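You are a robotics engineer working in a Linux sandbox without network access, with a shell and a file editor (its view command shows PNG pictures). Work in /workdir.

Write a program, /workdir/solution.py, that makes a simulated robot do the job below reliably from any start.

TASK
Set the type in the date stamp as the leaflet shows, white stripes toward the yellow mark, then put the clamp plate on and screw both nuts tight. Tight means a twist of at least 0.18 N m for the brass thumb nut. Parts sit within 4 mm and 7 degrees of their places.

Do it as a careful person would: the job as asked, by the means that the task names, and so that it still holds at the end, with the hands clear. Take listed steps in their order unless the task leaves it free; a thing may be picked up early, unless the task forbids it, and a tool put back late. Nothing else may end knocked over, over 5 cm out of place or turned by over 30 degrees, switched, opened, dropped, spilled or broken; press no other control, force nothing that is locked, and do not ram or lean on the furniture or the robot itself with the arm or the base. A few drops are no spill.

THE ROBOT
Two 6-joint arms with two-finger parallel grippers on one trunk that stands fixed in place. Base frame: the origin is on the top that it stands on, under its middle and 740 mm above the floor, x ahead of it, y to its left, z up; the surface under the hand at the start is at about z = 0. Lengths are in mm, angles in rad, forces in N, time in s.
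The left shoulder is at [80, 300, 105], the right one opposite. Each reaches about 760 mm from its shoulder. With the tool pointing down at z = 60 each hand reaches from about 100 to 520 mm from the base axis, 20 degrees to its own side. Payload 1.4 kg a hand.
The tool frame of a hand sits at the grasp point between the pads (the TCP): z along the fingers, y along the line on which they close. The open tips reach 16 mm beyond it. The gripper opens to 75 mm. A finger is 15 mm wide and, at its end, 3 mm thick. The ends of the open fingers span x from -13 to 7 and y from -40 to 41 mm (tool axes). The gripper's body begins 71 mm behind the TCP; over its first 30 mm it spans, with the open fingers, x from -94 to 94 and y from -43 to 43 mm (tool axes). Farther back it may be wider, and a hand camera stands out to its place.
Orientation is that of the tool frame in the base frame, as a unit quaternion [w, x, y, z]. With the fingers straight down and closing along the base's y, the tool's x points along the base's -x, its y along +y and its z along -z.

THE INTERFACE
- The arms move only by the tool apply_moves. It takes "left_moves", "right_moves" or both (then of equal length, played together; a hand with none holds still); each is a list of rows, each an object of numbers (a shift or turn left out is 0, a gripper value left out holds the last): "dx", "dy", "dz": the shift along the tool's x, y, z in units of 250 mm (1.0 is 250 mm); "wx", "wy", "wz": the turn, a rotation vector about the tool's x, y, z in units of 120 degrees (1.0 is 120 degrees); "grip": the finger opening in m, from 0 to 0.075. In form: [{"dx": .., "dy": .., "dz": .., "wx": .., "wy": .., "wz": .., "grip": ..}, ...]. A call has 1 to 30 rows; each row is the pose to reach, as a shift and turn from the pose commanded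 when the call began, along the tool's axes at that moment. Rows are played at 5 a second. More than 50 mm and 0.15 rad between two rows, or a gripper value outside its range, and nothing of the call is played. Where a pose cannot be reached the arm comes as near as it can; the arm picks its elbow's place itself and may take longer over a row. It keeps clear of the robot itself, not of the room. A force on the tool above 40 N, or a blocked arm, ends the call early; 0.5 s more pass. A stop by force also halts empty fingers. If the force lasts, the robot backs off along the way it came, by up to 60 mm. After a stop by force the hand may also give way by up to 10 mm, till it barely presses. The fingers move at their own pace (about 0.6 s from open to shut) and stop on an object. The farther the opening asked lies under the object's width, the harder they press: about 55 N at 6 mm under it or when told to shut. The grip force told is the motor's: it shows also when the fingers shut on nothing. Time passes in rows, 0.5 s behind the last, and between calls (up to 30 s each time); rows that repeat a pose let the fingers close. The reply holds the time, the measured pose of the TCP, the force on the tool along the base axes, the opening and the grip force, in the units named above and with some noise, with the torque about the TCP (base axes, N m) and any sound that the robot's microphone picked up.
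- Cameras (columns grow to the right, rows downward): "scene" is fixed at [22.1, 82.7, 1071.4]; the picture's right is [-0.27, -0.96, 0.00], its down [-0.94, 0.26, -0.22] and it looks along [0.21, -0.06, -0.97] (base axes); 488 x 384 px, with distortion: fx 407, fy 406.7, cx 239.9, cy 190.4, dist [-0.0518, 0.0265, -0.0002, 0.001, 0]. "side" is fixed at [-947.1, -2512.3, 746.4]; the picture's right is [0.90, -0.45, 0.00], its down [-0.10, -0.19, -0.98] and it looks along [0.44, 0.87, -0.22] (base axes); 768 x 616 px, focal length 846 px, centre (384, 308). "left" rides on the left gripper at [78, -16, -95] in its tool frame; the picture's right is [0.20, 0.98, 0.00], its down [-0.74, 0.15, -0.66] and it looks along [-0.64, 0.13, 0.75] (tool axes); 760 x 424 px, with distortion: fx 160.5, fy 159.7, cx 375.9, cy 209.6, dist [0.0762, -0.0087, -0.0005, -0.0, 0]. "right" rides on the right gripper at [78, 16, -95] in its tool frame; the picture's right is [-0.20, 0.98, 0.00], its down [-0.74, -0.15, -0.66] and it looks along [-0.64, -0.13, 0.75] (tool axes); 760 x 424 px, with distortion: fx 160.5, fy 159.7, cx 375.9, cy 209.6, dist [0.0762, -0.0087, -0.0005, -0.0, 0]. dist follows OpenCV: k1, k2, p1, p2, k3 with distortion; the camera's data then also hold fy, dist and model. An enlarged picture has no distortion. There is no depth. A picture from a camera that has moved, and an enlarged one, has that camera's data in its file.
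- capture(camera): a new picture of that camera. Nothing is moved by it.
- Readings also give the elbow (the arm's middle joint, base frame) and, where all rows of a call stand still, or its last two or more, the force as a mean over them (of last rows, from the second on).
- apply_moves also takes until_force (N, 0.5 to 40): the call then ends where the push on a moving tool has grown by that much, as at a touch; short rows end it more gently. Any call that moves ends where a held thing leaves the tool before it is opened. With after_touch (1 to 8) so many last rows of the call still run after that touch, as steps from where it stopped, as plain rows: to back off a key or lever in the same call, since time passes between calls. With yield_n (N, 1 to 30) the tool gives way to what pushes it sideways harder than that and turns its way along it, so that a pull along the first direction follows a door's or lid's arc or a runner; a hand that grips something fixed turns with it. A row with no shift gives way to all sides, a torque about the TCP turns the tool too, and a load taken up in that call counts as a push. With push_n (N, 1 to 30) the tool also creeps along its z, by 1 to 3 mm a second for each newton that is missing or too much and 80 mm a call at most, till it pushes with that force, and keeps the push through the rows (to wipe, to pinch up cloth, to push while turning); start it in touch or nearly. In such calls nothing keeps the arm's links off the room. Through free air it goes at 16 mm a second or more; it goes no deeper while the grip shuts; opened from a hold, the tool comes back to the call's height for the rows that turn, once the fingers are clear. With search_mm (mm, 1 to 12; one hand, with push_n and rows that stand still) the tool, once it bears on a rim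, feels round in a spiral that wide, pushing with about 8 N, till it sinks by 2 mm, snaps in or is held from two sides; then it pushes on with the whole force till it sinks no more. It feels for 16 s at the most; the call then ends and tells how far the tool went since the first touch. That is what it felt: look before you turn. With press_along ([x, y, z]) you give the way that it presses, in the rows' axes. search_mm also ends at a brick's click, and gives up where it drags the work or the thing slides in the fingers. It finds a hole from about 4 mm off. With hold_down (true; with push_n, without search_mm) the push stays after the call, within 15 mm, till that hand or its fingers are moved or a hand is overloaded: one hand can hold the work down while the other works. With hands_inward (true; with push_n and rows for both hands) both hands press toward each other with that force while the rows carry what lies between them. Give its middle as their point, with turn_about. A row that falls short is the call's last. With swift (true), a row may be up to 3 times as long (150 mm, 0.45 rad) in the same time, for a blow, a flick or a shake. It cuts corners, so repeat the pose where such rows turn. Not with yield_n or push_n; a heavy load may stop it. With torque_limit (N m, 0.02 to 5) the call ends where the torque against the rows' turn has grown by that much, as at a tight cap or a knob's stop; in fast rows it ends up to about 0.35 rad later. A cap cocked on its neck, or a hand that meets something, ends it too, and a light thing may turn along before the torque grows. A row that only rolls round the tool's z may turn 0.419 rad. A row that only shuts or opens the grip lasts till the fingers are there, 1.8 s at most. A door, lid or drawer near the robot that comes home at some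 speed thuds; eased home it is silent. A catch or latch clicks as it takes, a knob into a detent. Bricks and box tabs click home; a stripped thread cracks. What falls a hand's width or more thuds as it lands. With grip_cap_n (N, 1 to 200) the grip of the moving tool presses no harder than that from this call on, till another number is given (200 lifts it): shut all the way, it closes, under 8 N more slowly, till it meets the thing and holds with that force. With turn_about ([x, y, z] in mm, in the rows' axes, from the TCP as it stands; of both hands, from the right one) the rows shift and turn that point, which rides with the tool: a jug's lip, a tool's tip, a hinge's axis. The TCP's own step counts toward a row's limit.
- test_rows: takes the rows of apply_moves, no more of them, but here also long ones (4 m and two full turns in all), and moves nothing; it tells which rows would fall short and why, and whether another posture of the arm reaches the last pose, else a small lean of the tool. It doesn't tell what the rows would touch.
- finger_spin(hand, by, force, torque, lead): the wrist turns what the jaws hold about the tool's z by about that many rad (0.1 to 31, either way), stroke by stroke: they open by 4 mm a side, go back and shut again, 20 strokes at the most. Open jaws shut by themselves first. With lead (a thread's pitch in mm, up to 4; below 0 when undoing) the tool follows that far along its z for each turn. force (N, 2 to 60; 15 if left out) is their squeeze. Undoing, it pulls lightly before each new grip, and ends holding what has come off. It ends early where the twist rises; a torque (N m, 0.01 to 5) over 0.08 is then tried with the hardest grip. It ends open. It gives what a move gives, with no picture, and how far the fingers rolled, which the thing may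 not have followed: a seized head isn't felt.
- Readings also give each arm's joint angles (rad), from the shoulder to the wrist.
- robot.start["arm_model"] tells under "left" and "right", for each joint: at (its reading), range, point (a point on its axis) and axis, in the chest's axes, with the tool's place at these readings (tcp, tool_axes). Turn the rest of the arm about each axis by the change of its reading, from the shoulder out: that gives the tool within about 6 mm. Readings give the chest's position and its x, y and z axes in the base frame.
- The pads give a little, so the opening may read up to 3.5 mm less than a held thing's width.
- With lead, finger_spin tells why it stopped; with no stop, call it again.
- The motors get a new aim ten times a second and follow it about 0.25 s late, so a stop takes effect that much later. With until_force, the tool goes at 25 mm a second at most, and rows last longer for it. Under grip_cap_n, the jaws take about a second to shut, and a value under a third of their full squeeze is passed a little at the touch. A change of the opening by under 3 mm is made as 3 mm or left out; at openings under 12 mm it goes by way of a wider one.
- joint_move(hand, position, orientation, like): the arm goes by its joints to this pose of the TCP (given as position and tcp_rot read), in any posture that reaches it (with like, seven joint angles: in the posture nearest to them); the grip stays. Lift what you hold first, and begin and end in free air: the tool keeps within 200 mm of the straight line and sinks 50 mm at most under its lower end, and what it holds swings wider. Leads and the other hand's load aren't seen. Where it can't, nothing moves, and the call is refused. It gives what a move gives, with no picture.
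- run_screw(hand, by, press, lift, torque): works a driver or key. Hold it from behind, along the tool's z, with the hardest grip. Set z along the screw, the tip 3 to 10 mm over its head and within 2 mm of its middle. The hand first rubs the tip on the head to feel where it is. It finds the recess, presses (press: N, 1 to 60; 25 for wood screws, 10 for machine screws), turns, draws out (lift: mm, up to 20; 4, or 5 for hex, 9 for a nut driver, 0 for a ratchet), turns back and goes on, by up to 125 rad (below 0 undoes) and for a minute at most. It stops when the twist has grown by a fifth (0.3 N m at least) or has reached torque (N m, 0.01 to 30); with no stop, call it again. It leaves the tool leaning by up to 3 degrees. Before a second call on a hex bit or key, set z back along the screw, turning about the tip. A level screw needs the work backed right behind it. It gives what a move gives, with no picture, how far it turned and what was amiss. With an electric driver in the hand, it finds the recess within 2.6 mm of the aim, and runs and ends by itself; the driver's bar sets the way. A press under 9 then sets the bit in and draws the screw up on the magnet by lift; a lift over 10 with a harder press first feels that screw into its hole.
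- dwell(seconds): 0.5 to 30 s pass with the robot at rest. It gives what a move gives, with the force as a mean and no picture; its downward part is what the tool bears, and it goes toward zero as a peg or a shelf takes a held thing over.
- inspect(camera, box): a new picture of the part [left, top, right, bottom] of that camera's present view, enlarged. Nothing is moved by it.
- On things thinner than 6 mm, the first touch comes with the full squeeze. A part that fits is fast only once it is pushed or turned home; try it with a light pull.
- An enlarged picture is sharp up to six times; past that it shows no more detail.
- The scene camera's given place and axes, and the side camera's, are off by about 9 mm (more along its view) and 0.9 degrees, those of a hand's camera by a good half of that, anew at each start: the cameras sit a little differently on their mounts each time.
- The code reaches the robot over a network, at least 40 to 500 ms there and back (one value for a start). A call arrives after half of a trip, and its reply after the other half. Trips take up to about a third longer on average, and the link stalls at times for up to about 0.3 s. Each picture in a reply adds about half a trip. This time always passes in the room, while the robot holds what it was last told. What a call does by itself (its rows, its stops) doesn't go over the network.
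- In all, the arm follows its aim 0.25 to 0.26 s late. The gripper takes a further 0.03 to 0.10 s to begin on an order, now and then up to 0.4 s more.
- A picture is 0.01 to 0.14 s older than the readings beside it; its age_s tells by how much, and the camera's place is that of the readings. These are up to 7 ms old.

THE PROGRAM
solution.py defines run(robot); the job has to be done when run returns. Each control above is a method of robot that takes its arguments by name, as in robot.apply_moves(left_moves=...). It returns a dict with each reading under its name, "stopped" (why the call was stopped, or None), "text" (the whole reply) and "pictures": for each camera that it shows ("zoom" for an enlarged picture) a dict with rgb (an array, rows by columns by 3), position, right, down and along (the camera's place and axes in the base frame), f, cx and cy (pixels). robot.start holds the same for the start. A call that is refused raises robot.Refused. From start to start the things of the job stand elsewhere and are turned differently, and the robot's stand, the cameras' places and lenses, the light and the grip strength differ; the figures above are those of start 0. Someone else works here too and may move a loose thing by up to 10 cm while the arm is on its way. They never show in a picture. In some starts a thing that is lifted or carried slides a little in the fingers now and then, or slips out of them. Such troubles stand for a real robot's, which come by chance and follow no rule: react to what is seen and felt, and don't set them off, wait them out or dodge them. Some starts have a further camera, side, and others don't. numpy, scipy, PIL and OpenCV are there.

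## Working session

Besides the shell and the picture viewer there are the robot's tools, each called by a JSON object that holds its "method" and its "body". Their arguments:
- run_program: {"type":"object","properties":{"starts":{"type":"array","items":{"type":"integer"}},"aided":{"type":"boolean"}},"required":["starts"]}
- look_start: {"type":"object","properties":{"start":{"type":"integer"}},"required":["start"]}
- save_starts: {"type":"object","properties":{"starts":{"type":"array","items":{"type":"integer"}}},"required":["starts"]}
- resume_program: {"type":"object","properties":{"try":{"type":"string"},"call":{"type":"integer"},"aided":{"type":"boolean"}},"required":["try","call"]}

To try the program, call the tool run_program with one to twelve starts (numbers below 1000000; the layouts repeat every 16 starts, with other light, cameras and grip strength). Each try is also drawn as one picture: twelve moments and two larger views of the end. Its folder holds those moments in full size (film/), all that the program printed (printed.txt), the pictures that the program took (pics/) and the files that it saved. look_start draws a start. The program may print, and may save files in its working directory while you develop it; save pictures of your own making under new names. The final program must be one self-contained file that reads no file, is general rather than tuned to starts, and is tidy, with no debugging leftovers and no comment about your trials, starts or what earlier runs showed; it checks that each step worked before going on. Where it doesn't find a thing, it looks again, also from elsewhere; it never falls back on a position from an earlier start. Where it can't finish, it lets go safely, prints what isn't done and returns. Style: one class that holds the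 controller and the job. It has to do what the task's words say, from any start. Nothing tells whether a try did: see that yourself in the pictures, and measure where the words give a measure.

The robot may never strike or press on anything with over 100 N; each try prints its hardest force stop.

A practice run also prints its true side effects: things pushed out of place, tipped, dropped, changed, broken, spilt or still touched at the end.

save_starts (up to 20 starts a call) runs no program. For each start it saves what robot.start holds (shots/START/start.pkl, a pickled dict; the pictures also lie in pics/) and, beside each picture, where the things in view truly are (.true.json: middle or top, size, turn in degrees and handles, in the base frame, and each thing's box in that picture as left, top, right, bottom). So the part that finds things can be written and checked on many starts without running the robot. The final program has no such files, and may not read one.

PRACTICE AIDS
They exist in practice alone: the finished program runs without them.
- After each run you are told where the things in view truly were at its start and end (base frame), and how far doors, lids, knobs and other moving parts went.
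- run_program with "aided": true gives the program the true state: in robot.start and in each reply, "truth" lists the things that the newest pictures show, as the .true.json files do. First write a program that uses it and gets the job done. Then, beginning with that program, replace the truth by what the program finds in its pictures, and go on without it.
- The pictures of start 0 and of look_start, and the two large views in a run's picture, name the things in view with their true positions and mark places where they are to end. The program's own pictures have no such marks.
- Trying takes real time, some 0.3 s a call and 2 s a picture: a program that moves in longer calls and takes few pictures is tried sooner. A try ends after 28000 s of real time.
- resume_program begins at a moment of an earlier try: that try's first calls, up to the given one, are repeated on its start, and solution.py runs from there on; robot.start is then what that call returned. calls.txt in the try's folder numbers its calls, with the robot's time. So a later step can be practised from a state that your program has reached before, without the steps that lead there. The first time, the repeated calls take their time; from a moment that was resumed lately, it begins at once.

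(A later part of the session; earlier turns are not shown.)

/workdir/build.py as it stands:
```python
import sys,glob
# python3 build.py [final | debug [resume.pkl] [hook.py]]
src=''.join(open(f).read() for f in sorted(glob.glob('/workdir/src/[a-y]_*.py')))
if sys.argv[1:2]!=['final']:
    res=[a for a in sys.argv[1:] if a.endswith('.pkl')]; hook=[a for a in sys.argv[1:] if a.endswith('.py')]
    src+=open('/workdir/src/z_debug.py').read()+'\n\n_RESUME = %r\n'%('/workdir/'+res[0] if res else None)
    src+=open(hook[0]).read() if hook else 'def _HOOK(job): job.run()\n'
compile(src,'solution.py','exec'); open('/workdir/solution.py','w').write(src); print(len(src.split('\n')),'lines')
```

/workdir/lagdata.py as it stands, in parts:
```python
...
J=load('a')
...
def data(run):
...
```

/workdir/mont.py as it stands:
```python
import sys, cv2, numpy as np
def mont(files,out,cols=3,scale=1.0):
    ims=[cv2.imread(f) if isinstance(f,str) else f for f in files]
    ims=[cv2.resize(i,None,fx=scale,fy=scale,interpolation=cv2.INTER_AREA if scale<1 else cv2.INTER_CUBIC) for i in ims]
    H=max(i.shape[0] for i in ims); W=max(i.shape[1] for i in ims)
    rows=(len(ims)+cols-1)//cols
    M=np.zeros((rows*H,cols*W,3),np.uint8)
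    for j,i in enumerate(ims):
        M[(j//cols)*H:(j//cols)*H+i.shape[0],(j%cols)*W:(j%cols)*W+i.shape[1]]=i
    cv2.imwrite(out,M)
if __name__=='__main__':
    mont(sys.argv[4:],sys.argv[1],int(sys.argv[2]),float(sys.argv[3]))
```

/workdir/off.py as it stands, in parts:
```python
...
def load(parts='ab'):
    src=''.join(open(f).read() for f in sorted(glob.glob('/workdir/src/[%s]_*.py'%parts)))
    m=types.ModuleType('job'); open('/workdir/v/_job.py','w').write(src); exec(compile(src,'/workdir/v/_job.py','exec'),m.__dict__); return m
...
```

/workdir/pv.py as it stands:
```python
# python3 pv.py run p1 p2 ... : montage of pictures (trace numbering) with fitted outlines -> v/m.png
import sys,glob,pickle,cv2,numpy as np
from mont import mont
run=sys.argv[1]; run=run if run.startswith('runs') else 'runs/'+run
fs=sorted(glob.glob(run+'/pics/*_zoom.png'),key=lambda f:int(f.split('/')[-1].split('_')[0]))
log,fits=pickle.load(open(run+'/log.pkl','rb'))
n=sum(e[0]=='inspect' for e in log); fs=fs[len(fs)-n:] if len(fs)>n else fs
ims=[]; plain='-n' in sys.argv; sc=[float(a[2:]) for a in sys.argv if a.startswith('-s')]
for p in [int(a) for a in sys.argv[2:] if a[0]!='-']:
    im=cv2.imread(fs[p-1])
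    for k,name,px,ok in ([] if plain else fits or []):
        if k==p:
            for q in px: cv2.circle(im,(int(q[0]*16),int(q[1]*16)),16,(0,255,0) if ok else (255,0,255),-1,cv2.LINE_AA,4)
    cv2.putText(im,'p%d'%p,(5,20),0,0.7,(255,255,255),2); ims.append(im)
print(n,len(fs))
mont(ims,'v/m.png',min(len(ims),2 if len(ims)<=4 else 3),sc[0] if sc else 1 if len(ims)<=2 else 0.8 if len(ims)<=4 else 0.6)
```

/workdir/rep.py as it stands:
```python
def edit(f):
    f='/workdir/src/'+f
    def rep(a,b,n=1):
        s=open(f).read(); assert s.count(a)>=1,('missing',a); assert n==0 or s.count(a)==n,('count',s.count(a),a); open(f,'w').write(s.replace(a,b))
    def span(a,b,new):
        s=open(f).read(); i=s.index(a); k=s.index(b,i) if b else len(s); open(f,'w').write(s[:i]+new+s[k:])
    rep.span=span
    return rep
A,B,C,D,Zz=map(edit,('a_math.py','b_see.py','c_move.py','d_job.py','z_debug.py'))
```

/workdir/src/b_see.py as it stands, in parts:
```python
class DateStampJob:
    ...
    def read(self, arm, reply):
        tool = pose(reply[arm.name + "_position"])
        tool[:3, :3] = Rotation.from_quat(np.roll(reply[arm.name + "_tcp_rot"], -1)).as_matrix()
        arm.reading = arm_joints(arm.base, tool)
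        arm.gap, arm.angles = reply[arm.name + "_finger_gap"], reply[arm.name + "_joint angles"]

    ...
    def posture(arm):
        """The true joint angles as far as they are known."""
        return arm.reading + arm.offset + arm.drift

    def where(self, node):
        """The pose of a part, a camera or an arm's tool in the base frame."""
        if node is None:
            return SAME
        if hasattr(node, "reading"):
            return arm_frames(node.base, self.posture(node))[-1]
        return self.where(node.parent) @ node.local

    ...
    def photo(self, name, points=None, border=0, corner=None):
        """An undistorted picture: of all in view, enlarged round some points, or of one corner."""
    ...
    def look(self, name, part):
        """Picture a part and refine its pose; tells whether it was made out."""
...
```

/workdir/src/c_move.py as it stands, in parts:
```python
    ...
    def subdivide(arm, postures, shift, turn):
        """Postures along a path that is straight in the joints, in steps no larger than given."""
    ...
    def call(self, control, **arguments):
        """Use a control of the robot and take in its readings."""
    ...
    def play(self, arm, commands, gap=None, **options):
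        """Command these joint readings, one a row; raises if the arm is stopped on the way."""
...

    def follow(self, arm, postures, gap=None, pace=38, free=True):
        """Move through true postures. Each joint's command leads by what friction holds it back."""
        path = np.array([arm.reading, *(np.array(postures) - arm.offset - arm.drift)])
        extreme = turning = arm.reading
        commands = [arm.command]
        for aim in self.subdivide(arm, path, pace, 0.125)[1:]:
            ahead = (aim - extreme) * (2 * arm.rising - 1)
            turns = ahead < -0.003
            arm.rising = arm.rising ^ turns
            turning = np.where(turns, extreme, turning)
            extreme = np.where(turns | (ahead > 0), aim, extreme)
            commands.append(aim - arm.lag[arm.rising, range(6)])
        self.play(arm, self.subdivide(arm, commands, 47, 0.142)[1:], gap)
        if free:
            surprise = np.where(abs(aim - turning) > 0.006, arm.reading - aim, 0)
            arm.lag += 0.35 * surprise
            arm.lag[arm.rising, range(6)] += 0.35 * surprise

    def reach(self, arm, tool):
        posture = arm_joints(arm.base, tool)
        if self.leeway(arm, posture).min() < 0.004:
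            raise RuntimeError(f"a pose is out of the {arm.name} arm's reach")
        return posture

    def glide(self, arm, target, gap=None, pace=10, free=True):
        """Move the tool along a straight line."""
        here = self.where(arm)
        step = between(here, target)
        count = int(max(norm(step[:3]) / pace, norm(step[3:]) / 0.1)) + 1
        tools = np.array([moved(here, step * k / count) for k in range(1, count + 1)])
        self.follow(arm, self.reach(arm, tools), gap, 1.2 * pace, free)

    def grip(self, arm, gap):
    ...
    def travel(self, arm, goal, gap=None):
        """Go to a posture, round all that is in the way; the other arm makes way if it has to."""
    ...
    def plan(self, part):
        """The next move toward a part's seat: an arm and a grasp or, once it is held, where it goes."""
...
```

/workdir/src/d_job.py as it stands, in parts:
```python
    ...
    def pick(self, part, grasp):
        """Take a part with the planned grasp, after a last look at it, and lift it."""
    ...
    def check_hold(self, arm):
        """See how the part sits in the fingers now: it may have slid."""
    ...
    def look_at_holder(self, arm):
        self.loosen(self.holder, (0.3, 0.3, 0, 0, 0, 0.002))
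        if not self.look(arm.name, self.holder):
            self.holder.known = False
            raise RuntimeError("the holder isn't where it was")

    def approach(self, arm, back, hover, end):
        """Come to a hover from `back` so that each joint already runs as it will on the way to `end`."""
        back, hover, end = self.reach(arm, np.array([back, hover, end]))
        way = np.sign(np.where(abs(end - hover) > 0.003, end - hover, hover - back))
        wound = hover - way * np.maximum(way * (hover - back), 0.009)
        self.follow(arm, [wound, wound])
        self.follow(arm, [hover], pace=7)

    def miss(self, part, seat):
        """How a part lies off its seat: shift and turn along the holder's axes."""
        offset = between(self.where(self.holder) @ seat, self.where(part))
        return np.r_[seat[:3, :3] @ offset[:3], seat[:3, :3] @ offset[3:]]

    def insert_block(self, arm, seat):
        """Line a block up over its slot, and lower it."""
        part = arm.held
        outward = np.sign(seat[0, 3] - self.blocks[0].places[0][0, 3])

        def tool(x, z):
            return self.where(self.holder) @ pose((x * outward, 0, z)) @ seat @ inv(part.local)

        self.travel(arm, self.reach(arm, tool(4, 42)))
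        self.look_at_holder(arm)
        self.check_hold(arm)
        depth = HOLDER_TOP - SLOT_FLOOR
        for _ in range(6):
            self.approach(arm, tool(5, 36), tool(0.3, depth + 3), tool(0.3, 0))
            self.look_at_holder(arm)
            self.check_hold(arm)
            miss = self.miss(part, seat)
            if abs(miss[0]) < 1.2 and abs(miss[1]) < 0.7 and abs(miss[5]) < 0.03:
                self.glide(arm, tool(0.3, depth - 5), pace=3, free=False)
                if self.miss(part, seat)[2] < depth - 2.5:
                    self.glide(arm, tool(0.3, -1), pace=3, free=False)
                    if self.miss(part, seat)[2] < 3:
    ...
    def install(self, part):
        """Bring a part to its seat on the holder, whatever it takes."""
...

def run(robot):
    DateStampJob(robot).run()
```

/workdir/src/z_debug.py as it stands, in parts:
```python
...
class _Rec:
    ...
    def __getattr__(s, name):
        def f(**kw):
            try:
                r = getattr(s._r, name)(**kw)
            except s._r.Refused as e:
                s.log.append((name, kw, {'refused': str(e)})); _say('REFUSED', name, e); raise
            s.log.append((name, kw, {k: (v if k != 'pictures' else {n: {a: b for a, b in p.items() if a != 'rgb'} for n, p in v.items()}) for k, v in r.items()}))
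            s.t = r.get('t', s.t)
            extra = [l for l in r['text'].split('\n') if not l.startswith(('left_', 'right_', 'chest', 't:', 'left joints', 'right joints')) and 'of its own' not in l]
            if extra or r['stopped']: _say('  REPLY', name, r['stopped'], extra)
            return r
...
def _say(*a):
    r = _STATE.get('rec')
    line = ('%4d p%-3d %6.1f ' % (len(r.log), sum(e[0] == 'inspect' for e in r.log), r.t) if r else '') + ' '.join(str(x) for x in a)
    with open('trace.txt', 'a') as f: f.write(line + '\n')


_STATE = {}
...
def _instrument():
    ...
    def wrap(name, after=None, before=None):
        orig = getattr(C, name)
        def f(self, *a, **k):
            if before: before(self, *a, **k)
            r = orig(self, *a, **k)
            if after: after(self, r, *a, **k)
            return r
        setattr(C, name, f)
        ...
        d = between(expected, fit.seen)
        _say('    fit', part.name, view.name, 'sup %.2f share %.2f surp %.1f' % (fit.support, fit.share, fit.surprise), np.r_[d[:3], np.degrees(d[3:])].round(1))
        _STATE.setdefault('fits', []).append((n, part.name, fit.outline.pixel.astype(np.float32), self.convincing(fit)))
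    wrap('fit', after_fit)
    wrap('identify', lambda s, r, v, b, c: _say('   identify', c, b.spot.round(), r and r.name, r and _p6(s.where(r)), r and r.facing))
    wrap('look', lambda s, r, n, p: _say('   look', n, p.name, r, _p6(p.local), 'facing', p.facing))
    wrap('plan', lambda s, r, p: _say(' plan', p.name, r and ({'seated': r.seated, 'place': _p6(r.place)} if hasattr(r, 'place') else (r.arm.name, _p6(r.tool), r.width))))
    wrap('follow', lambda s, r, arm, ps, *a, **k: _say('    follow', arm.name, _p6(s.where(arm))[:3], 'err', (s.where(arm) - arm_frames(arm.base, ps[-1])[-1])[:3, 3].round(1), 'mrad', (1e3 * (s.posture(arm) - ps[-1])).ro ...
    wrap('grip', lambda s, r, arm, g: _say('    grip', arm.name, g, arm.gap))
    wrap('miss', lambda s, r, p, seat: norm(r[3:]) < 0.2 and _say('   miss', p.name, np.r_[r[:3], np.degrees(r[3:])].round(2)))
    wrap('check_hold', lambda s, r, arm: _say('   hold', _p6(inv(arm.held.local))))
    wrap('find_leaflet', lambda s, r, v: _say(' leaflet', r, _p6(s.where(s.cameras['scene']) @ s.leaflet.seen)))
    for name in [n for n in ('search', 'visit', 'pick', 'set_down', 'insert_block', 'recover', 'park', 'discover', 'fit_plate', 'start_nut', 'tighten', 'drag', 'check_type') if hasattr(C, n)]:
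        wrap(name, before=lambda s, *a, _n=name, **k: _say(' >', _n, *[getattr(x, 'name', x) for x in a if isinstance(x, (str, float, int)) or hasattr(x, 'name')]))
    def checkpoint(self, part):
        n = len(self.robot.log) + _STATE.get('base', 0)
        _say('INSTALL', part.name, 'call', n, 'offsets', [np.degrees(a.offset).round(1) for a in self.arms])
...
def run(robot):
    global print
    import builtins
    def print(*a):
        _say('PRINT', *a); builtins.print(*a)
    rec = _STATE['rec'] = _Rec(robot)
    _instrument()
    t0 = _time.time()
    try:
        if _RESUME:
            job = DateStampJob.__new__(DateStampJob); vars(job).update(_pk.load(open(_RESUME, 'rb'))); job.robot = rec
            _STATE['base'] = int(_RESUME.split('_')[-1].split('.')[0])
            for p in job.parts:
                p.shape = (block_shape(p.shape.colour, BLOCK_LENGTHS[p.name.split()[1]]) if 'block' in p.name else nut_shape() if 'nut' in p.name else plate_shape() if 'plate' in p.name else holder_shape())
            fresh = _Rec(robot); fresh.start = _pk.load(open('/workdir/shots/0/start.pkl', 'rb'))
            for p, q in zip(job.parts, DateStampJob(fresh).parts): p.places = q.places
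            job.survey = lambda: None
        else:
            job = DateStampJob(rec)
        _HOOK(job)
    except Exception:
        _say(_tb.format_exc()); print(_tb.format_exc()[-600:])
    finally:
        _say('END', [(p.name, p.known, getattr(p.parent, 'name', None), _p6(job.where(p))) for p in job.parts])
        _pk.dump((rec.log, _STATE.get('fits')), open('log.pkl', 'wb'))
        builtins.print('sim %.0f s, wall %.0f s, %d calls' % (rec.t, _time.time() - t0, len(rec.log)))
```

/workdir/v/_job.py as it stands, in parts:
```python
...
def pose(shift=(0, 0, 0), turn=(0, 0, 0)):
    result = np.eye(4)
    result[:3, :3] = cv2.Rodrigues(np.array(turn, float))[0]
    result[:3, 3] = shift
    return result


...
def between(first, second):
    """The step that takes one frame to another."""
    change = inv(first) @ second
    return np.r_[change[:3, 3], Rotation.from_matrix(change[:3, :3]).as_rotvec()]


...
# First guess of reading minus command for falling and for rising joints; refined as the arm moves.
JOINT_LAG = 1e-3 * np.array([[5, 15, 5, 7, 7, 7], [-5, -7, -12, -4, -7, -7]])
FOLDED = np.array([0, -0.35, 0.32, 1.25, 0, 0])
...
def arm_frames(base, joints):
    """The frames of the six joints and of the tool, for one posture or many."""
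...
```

View /workdir/v/m.png

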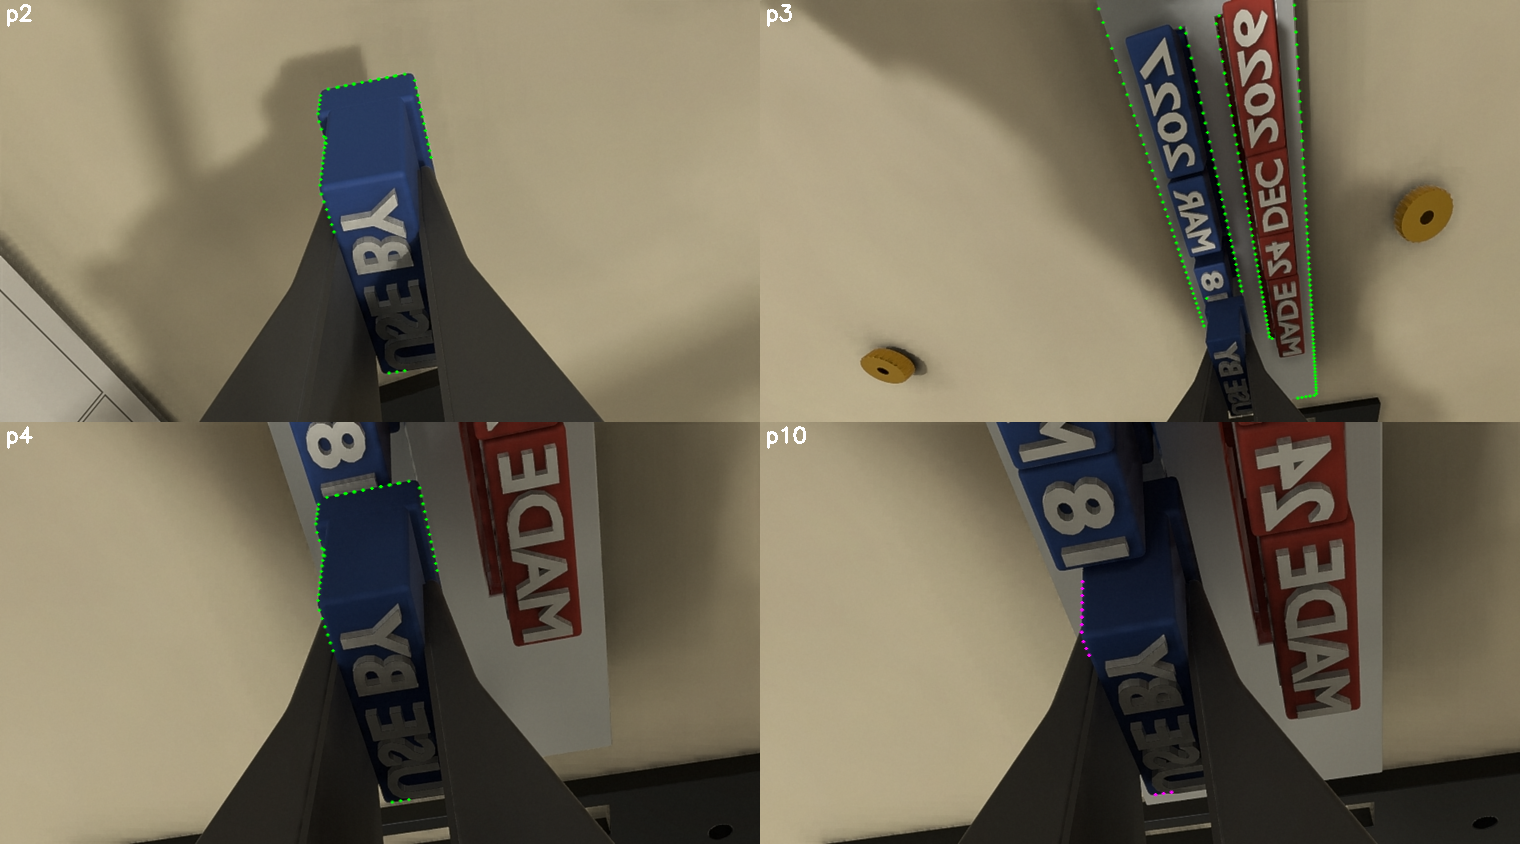

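```bash
cd /workdir; python3 pv.py 013_start0 3 -s1 && python3 -c "
import cv2
im=cv2.imread('v/m.png'); cv2.imwrite('v/m.png',cv2.resize(im[200:422,400:660],None,fx=4,fy=4,interpolation=cv2.INTER_CUBIC))"; sed -n '601,700p' runs/012_start0/trace.txt | grep -E "miss|hold|fit" | cut -c1-150
```

```text
10 10
 316 p138  381.1     fit blue word block right sup 0.96 share 1.00 surp 0.1 [-0.  -0.  -0.   0.  -0.2  0.3]
 316 p138  381.1     fit blue word block right sup 0.70 share 1.00 surp 3.3 [-3.2  0.4  4.8 -1.1  0.2 -0.3]
 316 p138  381.1     fit blue word block right sup 0.40 share 1.00 surp 0.5 [ 1.6  0.1 -0.7  1.4 -0.1  0.2]
 322 p139  388.0     fit blue word block right sup 0.97 share 0.48 surp 0.6 [ 1.1 -0.2  0.   0.1  0.3  0. ]
 322 p139  388.0    hold [ -6.4   0.2  30.9   0.  179.5  -0.1]
 324 p140  391.5     fit holder right sup 0.99 share 0.45 surp 0.6 [-0.6 -1.   0.6 -0.   0.  -0. ]
 324 p140  391.5    look right holder True [ 228.3 -112.7    0.5   -0.3    0.1    7.9] facing 12.0
 325 p141  391.5     fit blue word block right sup 0.97 share 0.48 surp 0.0 [-0.  -0.   0.1 -0.   0.   0. ]
 325 p141  391.5    hold [ -6.3   0.2  30.8   0.1 179.5  -0.1]
 328 p142  395.3     fit holder right sup 0.98 share 0.43 surp 0.3 [ 0.3  0.7 -0.   0.1 -0.1  0. ]
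 328 p142  395.3    look right holder True [ 228.3 -112.6    0.5   -0.3    0.1    7.9] facing 12.0
 329 p143  395.3     fit blue word block right sup 0.85 share 0.21 surp 8.3 [ 0.6 -0.6 -0.8 -0.4  0.1 -0.1]
 329 p143  395.3    hold [ -6.7   0.4  31.1  -0.2 179.3   0.2]
 329 p143  395.3    miss blue word block [-0.05 -0.27 11.61 -0.47  0.38 -0.2 ]
 330 p143  397.6    miss blue word block [ 0.71 -0.13  4.68 -0.15  0.06  0.48]
 331 p143  398.8    miss blue word block [ 0.36  0.36 -0.09 -0.15 -0.05  0.36]
 334 p144  401.4     fit holder right sup 1.00 share 0.56 surp 0.4 [-0.7  0.1  0.5  0.1  0.1  0. ]
 334 p144  401.4    look right holder True [ 228.3 -112.6    0.5   -0.3    0.1    7.9] facing 12.0
 335 p145  401.4     fit blue word block right sup 0.89 share 0.29 surp 0.8 [-0.7  0.2 -0.6 -0.5 -0.1  0.3]
 335 p145  401.4    miss blue word block [-0.46  0.11 -0.44 -0.52 -0.19  0.31]
 335 p145  401.4 END [('holder', True, None, array([ 228.3, -112.6,    0.5,   -0.3,    0.1,    7.9])), ('red day block', True, 'holder', array([235.6,
```

View /workdir/v/m.png

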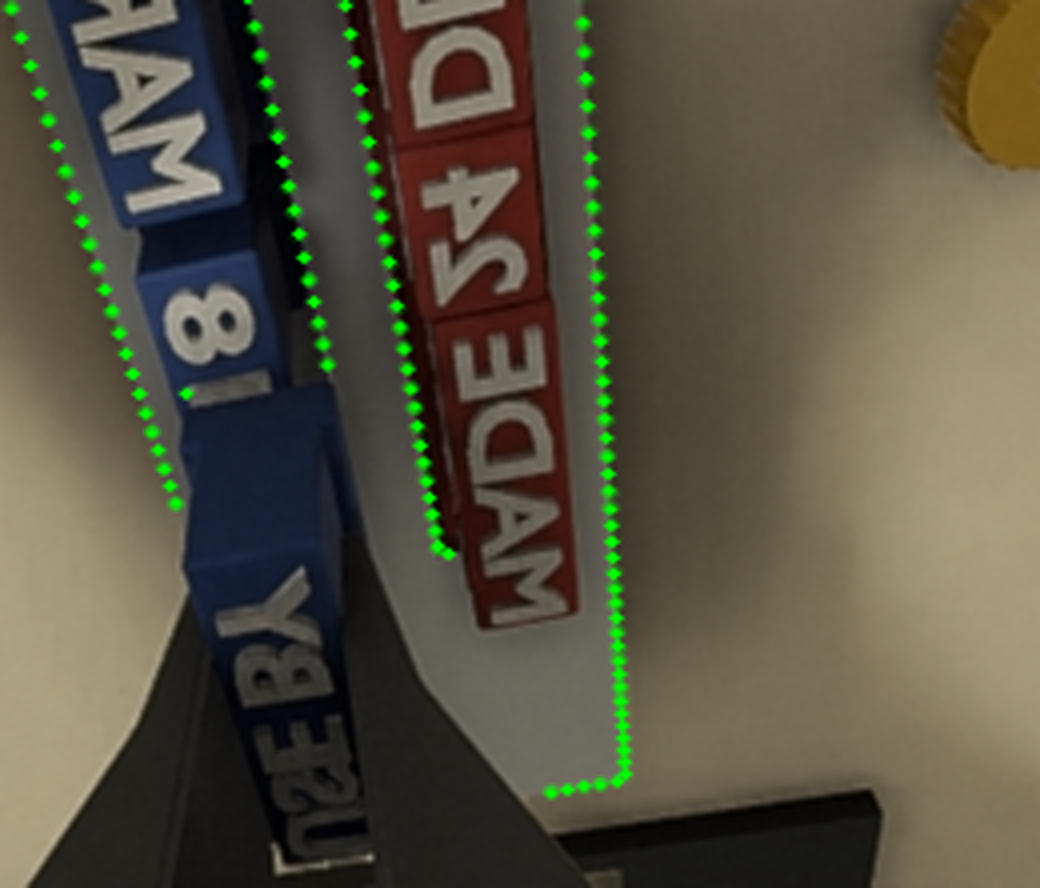

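```bash
cd /workdir; python3 pv.py 012_start0 136 137 140 141 142 143 -s0.62 -n
```

```text
145 145
```

View /workdir/v/m.png

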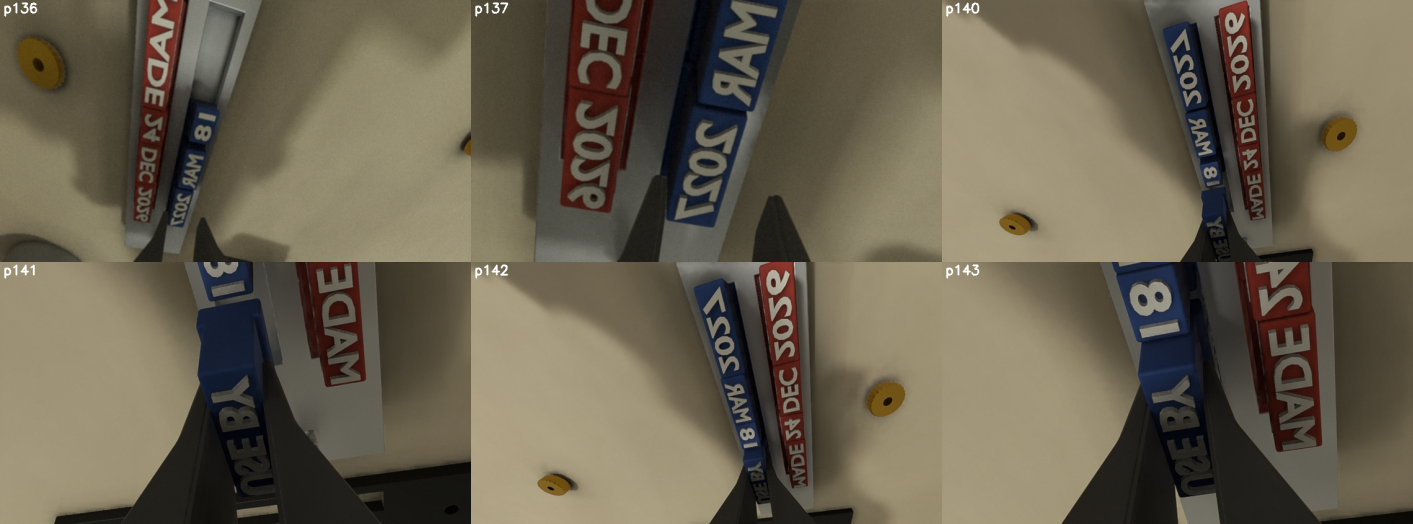

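```bash
cd /workdir; sed -n '601,700p' runs/012_start0/trace.txt | grep -E "follow" | cut -c1-170 | tail -8; python3 - <<'E'
from lagdata import *
for run,a,b in (('012_start0',323,327),):
    for e in data(run):
        if a<=e['n']<=b: print(e['n'],J.arm_frames(J.pose((60,-300,105)),e['q'])[-1][:,:3,3].round(1).tolist())
log,_=pickle.load(open('runs/013_start0/log.pkl','rb'))
for n in (11,12): print([[round(250*r[k],1) for k in('dx','dy','dz')] for r in log[n][1]['right_moves']], log[n][2]['right_position'])
E
```

```text
 320 p138  386.6     follow right [ 395.9 -353.6   36.6] err [-0.8 -0.8 -2.1] mrad [-5. 10. -6.  8.  5. -2.] [0 0 0 1 1 0] gap 13.2 F [3.2, 1.2, -2.3]
 321 p138  388.0     follow right [ 397.5 -353.2   71. ] err [ 0.9 -0.5 -1.7] mrad [-2.  8. -4.  1.  1. -6.] [1 0 0 1 0 0] gap 13.2 F [1.8, -0.5, -1.9]
 323 p139  391.5     follow right [ 269.1 -122.2   92.9] err [-0.4 -1.2 -0.5] mrad [-2. -5.  8. -4. -0. -1.] [1 0 1 1 0 1] gap 13.2 F [4.1, 1.0, 2.0]
 326 p141  393.7     follow right [ 271.6 -120.    90.7] err [1.7 0.6 1.2] mrad [-1. -1. -5. -1. -2.  2.] [0 1 1 0 1 0] gap 13.2 F [-0.5, 0.2, 0.5]
 327 p141  395.3     follow right [ 265.9 -121.5   63.1] err [ 0.3  0.6 -1.2] mrad [ 3.  6. -2. -1. -3.  5.] [1 1 1 0 0 1] gap 13.2 F [0.8, 0.9, 0.5]
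 330 p143  397.6     follow right [ 265.7 -122.    56.3] err [ 0.5 -0.  -0.3] mrad [ 1.  4. -4.  2. -2. -7.] [1 1 1 0 1 0] gap 13.2 F [1.2, 0.5, 1.5]
 331 p143  398.8     follow right [ 265.2 -121.6   51.5] err [-0.   0.4  0.9] mrad [ 3.  1. -5.  5. -3. -3.] [1 1 1 0 1 1] gap 13.2 F [-0.4, -0.8, 1.6]
 333 p143  401.4     follow right [ 262.8 -123.6   91.7] err [-1.6 -1.  -0.8] mrad [ 1. -2.  6.  1. -1. -1.] [1 0 0 1 1 1] gap 23.0 F [1.5, -0.4, -3.0]
323 [[389.1, -363.8, 74.5], [376.9, -342.7, 72.5], [368.8, -321.3, 75.0], [359.8, -299.8, 77.4], [350.0, -278.1, 79.8], [339.5, -256.4, 82.0], [328.4, -234.9, 84.2], [316.7, -213.6, 86.3], [304.6, -192.6, 88.3], [292.2, -172.2, 90.2], [279.6, -152.3, 92.0], [266.7, -133.2, 93.8]]
326 [[266.7, -133.2, 93.8], [271.0, -131.5, 85.6], [271.0, -131.5, 85.6]]
327 [[271.0, -131.5, 85.6], [270.2, -131.8, 79.5], [268.2, -131.6, 72.5], [266.5, -132.2, 66.0], [264.6, -133.0, 59.6]]
[[-4.3, 3.4, 4.2], [-4.3, 3.4, 4.2]] [270.8, -129.6, 88.1]
[[1.5, 1.1, 5.9], [1.9, -1.3, 17.8], [3.2, -1.6, 24.0], [4.6, -2.0, 30.2]] [269.2, -129.5, 82.1]
```

View /workdir/runs/013_start0/film.png

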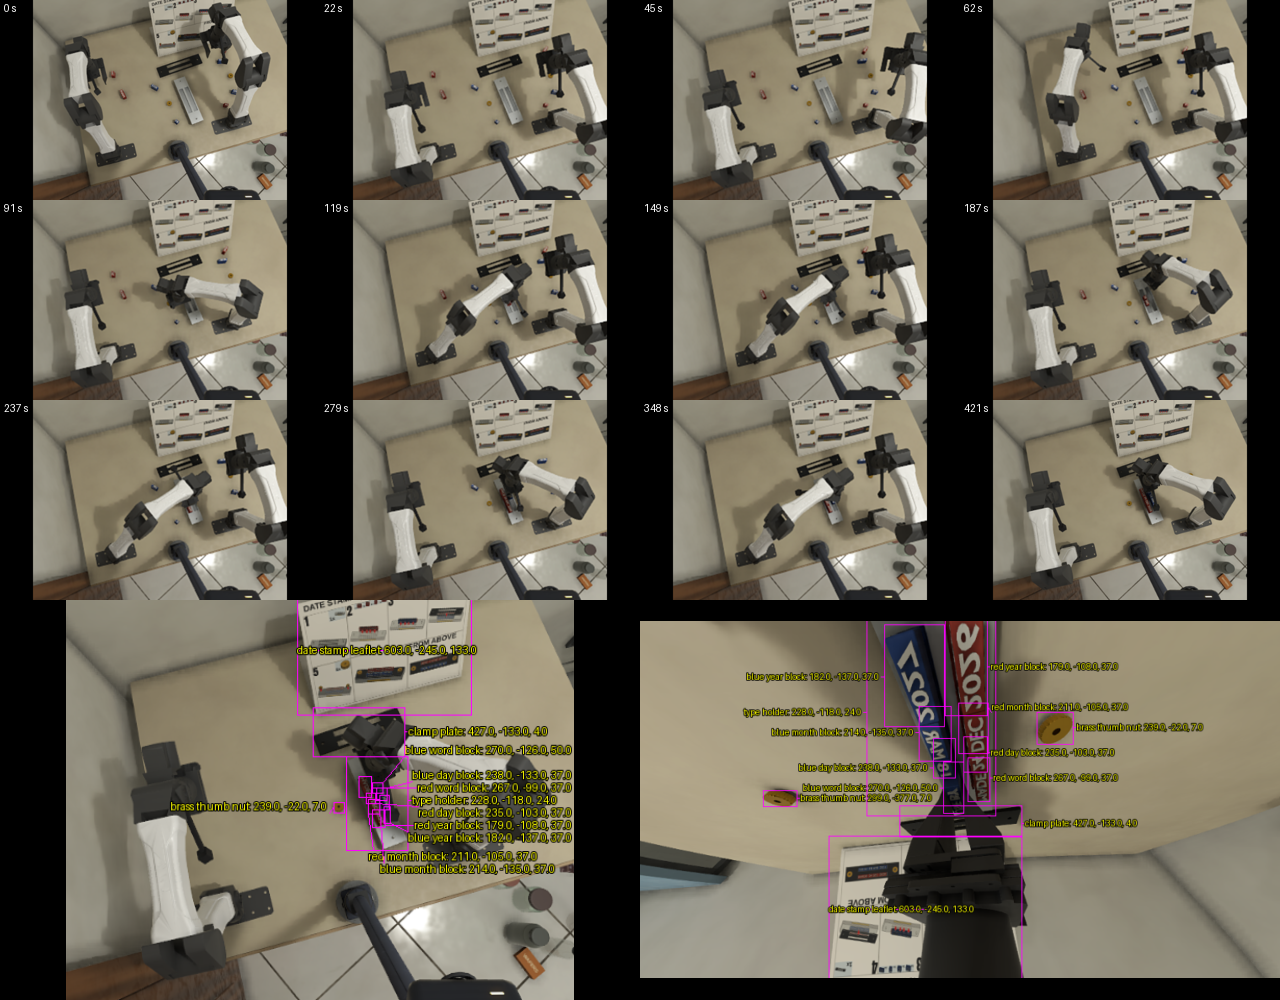

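```bash
cd /workdir; python3 - <<'E'
from rep import *
A('''JOINT_LAG = 1e-3 * np.array([[5, 15, 5, 7, 7, 7], [-5, -7, -12, -4, -7, -7]])''','''JOINT_LAG = 1e-3 * np.array([[4, 13, 11, 9, 7, 6], [-4, -9, -9, -7, -6, -6]])''')
C.span('    def follow(','    def reach(','''    def follow(self, arm, postures, gap=None, pace=38, free=True):
        """Move through true postures. Each joint's command leads by what friction holds it back."""
        path = np.array([arm.reading, *(np.array(postures) - arm.offset - arm.drift)])
        extreme = turning = arm.reading
        commands = [arm.command]
        for aim in self.subdivide(arm, path, pace, 0.125)[1:]:
            ahead = (aim - extreme) * (2 * arm.rising - 1)
            turns = ahead < -0.003
            arm.rising = arm.rising ^ turns
            turning = np.where(turns, extreme, turning)
            extreme = np.where(turns | (ahead > 0), aim, extreme)
            commands.append(aim - arm.lag[arm.rising, range(6)])
        self.play(arm, self.subdivide(arm, commands, 47, 0.142)[1:], gap)
        if free and abs(arm.reading - aim).max() < 0.025:
            surprise = np.where(abs(aim - turning) > 0.006, arm.reading - aim, 0)
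            arm.lag += 0.1 * surprise
            arm.lag[arm.rising, range(6)] += 0.15 * surprise

    def settle(self, arm, target, tolerance=0.7):
        """Nudge the joints that fall short of a pose nearby: they stick and slip."""
        for _ in range(4):
            miss = between(self.where(arm), target)
            if norm(miss * (1, 1, 0.3, 30, 30, 60)) < tolerance:
                return
            need = self.reach(arm, target) - self.posture(arm)
            back = need * (2 * arm.rising - 1) < 0
            turns = back & (abs(need) > 0.0025)
            arm.rising = arm.rising ^ turns
            lead = np.where(turns, -0.7 * arm.lag[arm.rising, range(6)], arm.command - arm.reading)
            self.play(arm, [arm.reading + lead + need * (turns | ~back)])

''')
Zz("    wrap('grip',","""    wrap('settle', lambda s, r, arm, t, *a, **k: _say('    settle', arm.name, between(s.where(arm), t)[:3].round(1), np.degrees(between(s.where(arm), t)[3:]).round(1), 'lag', (1e3 * (arm.reading - arm.command)).round()))
    wrap('grip',""")
Zz("            job.survey = lambda: None\n","            job.survey = lambda: None\n            for a in job.arms: a.lag = JOINT_LAG.copy()\n")
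Zz("def run(robot):\n    global print","def _ck(job):\n    _pk.dump({k: v for k, v in vars(job).items() if k != 'robot'}, open('ck_%d.pkl' % (len(job.robot.log) + _STATE.get('base', 0)), 'wb'))\n\n\ndef run(robot):\n    global print")
Zz("if extra or r['stopped']: _say('  REPLY', name, r['stopped'], extra)","if extra or r['stopped']: _say('  REPLY', name, extra)")
E
cat > hooks/h1.py <<'E'
def _HOOK(job):
    self=job; part=job.blocks[-1]
    self.pick(part,self.plan(part)); arm=part.parent; move=self.plan(part); seat=move.place
    def tool(x,y,z): return self.where(self.holder) @ pose((x, y, z)) @ seat @ inv(part.local)
    self.travel(arm, self.reach(arm, tool(7,0,44)))
    self.look_at_holder(arm); self.check_hold(arm)
    self.glide(arm, tool(7,0,26),pace=8)
    for off in (1.2,-1.6,2.2,-2.6):
        self.glide(arm, tool(1,off,13),pace=4); self.look_at_holder(arm); self.settle(arm,tool(1,off,13))
        _say('TEST hover',off); self.miss(part,seat)
        self.glide(arm, tool(1,off,4), pace=3, free=False); m=self.miss(part,seat)
        if m[2]>8:
            r=self.call('apply_moves',**{arm.name+'_moves':[{}]*2},push_n=6,search_mm=4)
            self.miss(part,seat); arm.command=arm.reading
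        self.glide(arm, tool(2,0,24), pace=8, free=False)
    self.glide(arm, tool(6,0,44), pace=8, free=False)
    self.install(part)
    _ck(job)
    part=self.plate
    self.pick(part,self.plan(part)); arm=part.parent; move=self.plan(part); _say(move); seat=move.place
    side=np.sign((seat@inv(part.local))[1,1])*arm.side
    self.travel(arm, self.reach(arm, tool(0,45*side,45)))
    _ck(job)
    self.photo(arm.name); self.look_at_holder(arm); self.check_hold(arm)
    self.glide(arm,tool(0,8*side,30),pace=8)
    self.photo(arm.name); self.look(arm.name,self.holder); self.check_hold(arm); self.miss(part,seat)
    self.glide(arm,tool(0,0,27),pace=3); self.settle(arm,tool(0,0,27))
    self.photo(arm.name); self.check_hold(arm); self.miss(part,seat)
    _ck(job)
    self.glide(arm,tool(0,0,19),pace=3,free=False); m=self.miss(part,seat)
    if m[2]>21.5:
        r=self.call('apply_moves',**{arm.name+'_moves':[{}]*2},push_n=6,search_mm=3)
        arm.command=arm.reading
    else:
        self.glide(arm,tool(0,0,12),pace=3,free=False); m=self.miss(part,seat)
        self.glide(arm,tool(0,0,-1),pace=3,free=False); m=self.miss(part,seat)
    self.miss(part,seat); self.photo(arm.name); self.check_hold(arm); self.miss(part,seat)
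E
python3 - <<'E'
from rep import *
D('''            self.look_at_holder(arm)
            self.check_hold(arm)
            miss = self.miss(part, seat)
            if abs(miss[0]) < 1.2 and abs(miss[1]) < 0.7 and abs(miss[5]) < 0.03:''','''            self.look_at_holder(arm)
            self.settle(arm, tool(0.3, depth + 3))
            miss = self.miss(part, seat)
            if abs(miss[0]) < 1.5 and abs(miss[1]) < 1.2 and abs(miss[5]) < 0.03:''')
D('''            self.approach(arm, tool(5, 36), tool(0.3, depth + 3), tool(0.3, 0))''','''            self.glide(arm, tool(7, 26), pace=8)
            self.glide(arm, tool(0.3, depth + 3), pace=4)''')
D("self.reach(arm, tool(4, 42))","self.reach(arm, tool(7, 44))")
D.span('    def approach(','    def miss(','')
E
python3 build.py debug runs/012_start0/ck_312.pkl hooks/h1.py
```

```text
1628 lines
```

{"method": "resume_program", "body": {"try": "012_start0", "call": 312}}

```text
start 0: the program ran to its end; ended at 483 s after 46 calls; force stops 0; side effects: type blue word is still touched; picture: runs/014_start0/film.png
truly, at the start (base frame, mm): type holder middle [228.0, -118.0, 24.0], turned 6.0 degrees; red word block middle [346.0, 195.0, 17.0], turned -168.0 degrees; red day block middle [154.0, -296.0, 17.0], turned -116.0 degrees; red month block middle [467.0, 222.0, 17.0], turned -11.0 degrees; red year block middle [442.0, -394.0, 17.0], turned 132.0 degrees; blue word block middle [388.0, -358.0, 17.0], turned 81.0 degrees; blue day block middle [137.0, -32.0, 17.0], turned 34.0 degrees; blue month block middle [208.0, -363.0, 17.0], turned -119.0 degrees; blue year block middle [339.0, 28.0, 17.0], turned -135.0 degrees; clamp plate middle [427.0, -133.0, 4.0], turned -85.0 degrees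; brass thumb nut middle [239.0, -22.0, 7.0], turned 37.0 degrees; brass thumb nut middle [299.0, -377.0, 7.0], turned 62.0 degrees; date stamp leaflet middle [603.0, -245.0, 133.0], turned -89.0 degrees
truly, at the end (base frame, mm): type holder middle [228.0, -118.0, 24.0], turned 6.0 degrees; red word block middle [267.0, -99.0, 37.0], turned 6.0 degrees; red day block middle [235.0, -103.0, 37.0], turned 6.0 degrees; red month block middle [211.0, -105.0, 37.0], turned 6.0 degrees; red year block middle [179.0, -108.0, 37.0], turned 6.0 degrees; blue word block middle [278.0, -128.0, 71.0], turned 5.0 degrees; blue day block middle [238.0, -132.0, 37.0], turned 5.0 degrees; blue month block middle [214.0, -135.0, 37.0], turned 6.0 degrees; blue year block middle [182.0, -137.0, 37.0], turned 6.0 degrees; clamp plate middle [427.0, -133.0, 4.0], turned -85.0 degrees; brass thumb nut middle [239.0, -22.0, 7.0], turned 37.0 degrees; brass thumb nut middle [299.0, -377.0, 7.0], turned 62.0 degrees; date stamp leaflet middle [603.0, -245.0, 133.0], turned -89.0 degrees
 (most recent call last):
  File "solution.py", line 1581, in run
    _HOOK(job)
    ~~~~~^^^^^
  File "solution.py", line 1607, in _HOOK
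    self.install(part)
    ~~~~~~~~~~~~^^^^^^
  File "solution.py", line 1526, in f
    if before: before(self, *a, **k)
               ~~~~~~^^^^^^^^^^^^^^^
  File "solution.py", line 1553, in checkpoint
    _pk.dump({k: v for k, v in vars(self).items() if k != 'robot'}, open('ck_%d.pkl' % n, 'wb'))
    ~~~~~~~~^^^^^^^^^^^^^^^^^^^^^^^^^^^^^^^^^^^^^^^^^^^^^^^^^^^^^^^^^^^^^^^^^^^^^^^^^^^^^^^^^^^^
AttributeError: Can't get local object 'run.<locals>.<lambda>'

sim 483 s, wall 139 s, 46 calls
```

```bash
cd /workdir; sed -i 's/job.survey = lambda: None/DateStampJob.survey = lambda s: None/' src/z_debug.py; cut -c1-230 runs/014_start0/trace.txt | grep -v "^  File\|^    \S\| fit \|look" | sed -n '10,60p'
```

```text
   8 p1    386.6     follow right [ 396.2 -353.    38.9] err [-0.5 -0.1  0.2] mrad [-2.  1. -3.  5.  3. -0.] [0 0 0 1 1 0] gap 13.2 F [1.6, 1.0, -2.7]
   9 p1    388.0     follow right [ 396.5 -352.7   72.1] err [-0.1  0.1 -0.5] mrad [-1.  3. -3.  3.  3.  1.] [0 0 0 1 1 0] gap 13.2 F [-2.9, 0.2, -2.4]
  10 p2    388.0    hold [ -5.5   0.2  31.1  -0.1 179.5   0. ]
  10 p2    388.0  plan blue word block {'seated': np.True_, 'place': array([ 41.5, -15. ,  20. ,   0. ,   0. ,   0. ])}
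  11 p2    391.6     follow right [ 271.9 -121.    95.4] err [-1.4 -0.5 -0.2] mrad [ 1. -4.  5. -0.  2. -1.] [1 0 1 1 0 1] gap 13.2 F [6.5, 2.9, 0.6]
  13 p4    391.6    hold [ -5.4   0.2  30.9  -0.1 179.5   0.1]
  14 p4    394.0     follow right [ 273.2 -119.8   76.5] err [ 0.1  1.2 -0.9] mrad [ 1.  5. -2. -1.  4.  1.] [1 1 1 0 0 1] gap 13.2 F [0.1, -0.6, 1.5]
  15 p4    395.6     follow right [ 267.5 -120.3   64.8] err [0.5 0.4 0.4] mrad [-0. -5.  4. -6.  0. -0.] [1 0 1 0 0 1] gap 13.2 F [3.7, 1.4, 0.9]
  16 p5    395.6     settle right [-0.   0.   0.2] [0.1 0.2 0.1] lag [-3. 10. -5.  3.  8. -7.]
  16 p5    395.6 TEST hover 1.2
  16 p5    395.6    miss blue word block [ 1.1   1.25 13.26  0.13 -0.2   0.14]
  17 p5    397.7     follow right [ 267.4 -120.2   60.2] err [0.3 0.4 4.8] mrad [  3.  -8. -11.  14.  -4.   1.] [1 1 1 0 0 1] gap 13.2 F [-0.9, -1.1, 4.6]
  17 p5    397.7    miss blue word block [ 1.58  1.49  8.88 -0.05 -0.41  0.09]
  18 p5    414.9   REPLY apply_moves ['the right tool went since the first touch: [0.4, 1.1, -0.1]']
  18 p5    414.9    miss blue word block [ 2.63  1.75  8.42 -0.16 -0.06  0.56]
  19 p5    416.1     follow right [ 267.9 -123.7   62.9] err [ -0.4  -2.2 -12.5] mrad [ -4.  17.  32. -35.  -3.   6.] [0 0 0 1 0 1] gap 13.2 F [-1.5, 0.4, -3.4]
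  20 p5    417.0     follow right [ 269.1 -123.5   53.3] err [  1.7  -0.1 -11.1] mrad [ -6.  14.  29. -44.   3.   4.] [0 0 1 0 1 0] gap 13.2 F [2.4, 3.0, 0.7]
  25 p6    421.5     settle right [ 2.3 -0.6 -4.2] [-0.3 -0.2 -0.3] lag [-5. 25. 39. -4. -7.  2.]
  25 p6    421.5 TEST hover -1.6
  25 p6    421.5    miss blue word block [ 3.23 -1.29  8.82 -0.34  0.19 -0.34]
  26 p6    422.7     follow right [ 269.  -123.8   60.1] err [ 1.5 -0.4  4.7] mrad [ -3. -19.   0.  -1.  -0.  -5.] [1 0 1 0 1 0] gap 13.2 F [3.4, 1.4, 11.2]
  26 p6    422.7    miss blue word block [ 3.01 -1.91  8.76  0.51 -1.01  0.11]
  27 p6    430.3   REPLY apply_moves ['the right tool went since the first touch: [-0.3, 1.3, -9.3]', 'stopped in row 2 (right hand): it sank and bears again, or is held from two sides; the commanded pose is now the measured one']
  27 p6    430.3    miss blue word block [ 1.24 -0.41 -0.37  0.63  1.62  0.16]
  28 p6    431.9     follow right [ 269.  -122.4   74.1] err [ 0.8 -0.8 -1.3] mrad [ 2. -1.  5. -7. -9. -2.] [1 0 0 1 0 1] gap 13.2 F [1.3, 0.9, -0.8]
  29 p6    433.3     follow right [ 268.7 -119.9   62.7] err [ 1.7 -0.2 -1.7] mrad [-0.  2.  3. -9. -7.  2.] [1 1 1 0 1 1] gap 13.2 F [0.9, -0.4, 1.5]
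  33 p7    436.8     settle right [ 0.1  0.2 -0.3] [-0.  -0.1 -0.1] lag [  2.  14.   9.  -8. -14.   7.]
  33 p7    436.8 TEST hover 2.2
  33 p7    436.8    miss blue word block [ 1.09  1.97 12.72 -0.03  0.1  -0.09]
  34 p7    438.2     follow right [ 268.8 -119.4   59.5] err [1.9 0.2 4.1] mrad [ -2.  -6. -11.   8.  -1.  -1.] [0 1 1 0 1 0] gap 13.2 F [1.9, 2.1, 7.0]
  34 p7    438.2    miss blue word block [ 3.19  2.24  8.16  0.17 -0.49 -0.1 ]
  35 p7    455.4   REPLY apply_moves ['the right tool went since the first touch: [0.4, 0.5, -0.1]']
  35 p7    455.4    miss blue word block [ 3.56  2.88  7.9   0.62 -0.17  0.6 ]
  36 p7    456.8     follow right [ 268.2 -124.3   62.6] err [  0.1  -2.6 -12.8] mrad [ -6.  15.  36. -40.  -4.  -0.] [0 0 0 1 0 1] gap 13.2 F [-1.1, 0.0, -2.4]
  37 p7    457.8     follow right [ 269.9 -123.8   54.2] err [  2.4   0.6 -10.2] mrad [ -6.  15.  23. -42.   4.  -0.] [0 0 1 0 1 0] gap 13.2 F [2.2, 2.9, 1.7]
  42 p8    462.2     settle right [-0.2  0.8 -4.2] [-0.4 -0.4 -0.1] lag [-2. 17.  3. -5. -8. -2.]
  42 p8    462.2 TEST hover -2.6
  42 p8    462.2    miss blue word block [ 0.62 -3.63  8.76 -0.36  0.36 -0.12]
  43 p8    463.4     follow right [ 267.1 -125.7   59.8] err [-0.5 -1.2  4.4] mrad [ -4. -12.  -4.  12.   2.   4.] [0 0 1 0 1 1] gap 13.2 F [2.5, 2.2, 12.2]
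  43 p8    463.4    miss blue word block [ 0.38 -3.63  8.36  0.19 -0.13 -0.46]
  44 p8    480.4   REPLY apply_moves ['the right tool went since the first touch: [-0.3, 0.5, 0.0]']
  44 p8    480.4    miss blue word block [ 0.45 -2.75  8.37  0.31 -0.13 -0.35]
  45 p8    481.6     follow right [ 271.5 -122.2   68.2] err [ 3.2 -0.5 -7.2] mrad [ -4.   1.  25. -40.  -9.   6.] [1 0 0 1 0 1] gap 13.2 F [-4.2, -3.0, -2.0]
  46 p8    483.1     follow right [ 273.8 -119.9   84.5] err [  1.6   1.2 -10.9] mrad [  0.  11.  30. -43.  -2.   5.] [1 0 0 1 1 0] gap 13.2 F [-1.1, -1.1, -2.3]
  46 p8    483.1 INSTALL blue word block call 358 offsets [array([ 2.2,  0.5, -0.2,  4. ,  1.3, -1.3]), array([ 2.3, -0.4, -0.2, -1.3, -0.8, -0.5])]
  46 p8    483.1 Traceback (most recent call last):
               ~~~~~~^^^^^^^^^^^^^^^
AttributeError: Can't get local object 'run.<locals>.<lambda>'

  46 p8    483.1 PRINT  (most recent call last):
               ~~~~~~^^^^^^^^^^^^^^^
```

```bash
cd /workdir; python3 - <<'E'
s=open('hooks/h1.py').read()
s=s.replace("""            r=self.call('apply_moves',**{arm.name+'_moves':[{}]*2},push_n=6,search_mm=4)
            self.miss(part,seat); arm.command=arm.reading
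""","""            for a in (3,6):
                w=-np.sign(m[1])*a
                self.follow(arm,self.reach(arm,np.array([tool(0,y,5) for y in (0,w,-w,0)])),pace=1.5,free=False)
                if self.miss(part,seat)[2]<7: break
""").replace("m[2]>8","m[2]>7").replace("(1.2,-1.6,2.2,-2.6)","(1.5,-1.6,2.2,-2.6)")
s=s.replace("""        r=self.call('apply_moves',**{arm.name+'_moves':[{}]*2},push_n=6,search_mm=3)
        arm.command=arm.reading
""","""        pass
""").replace("m[2]>21.5","m[2]>20.7")
open('hooks/h1.py','w').write(s)
E
python3 build.py debug runs/012_start0/ck_312.pkl hooks/h1.py
```

```text
1629 lines
```

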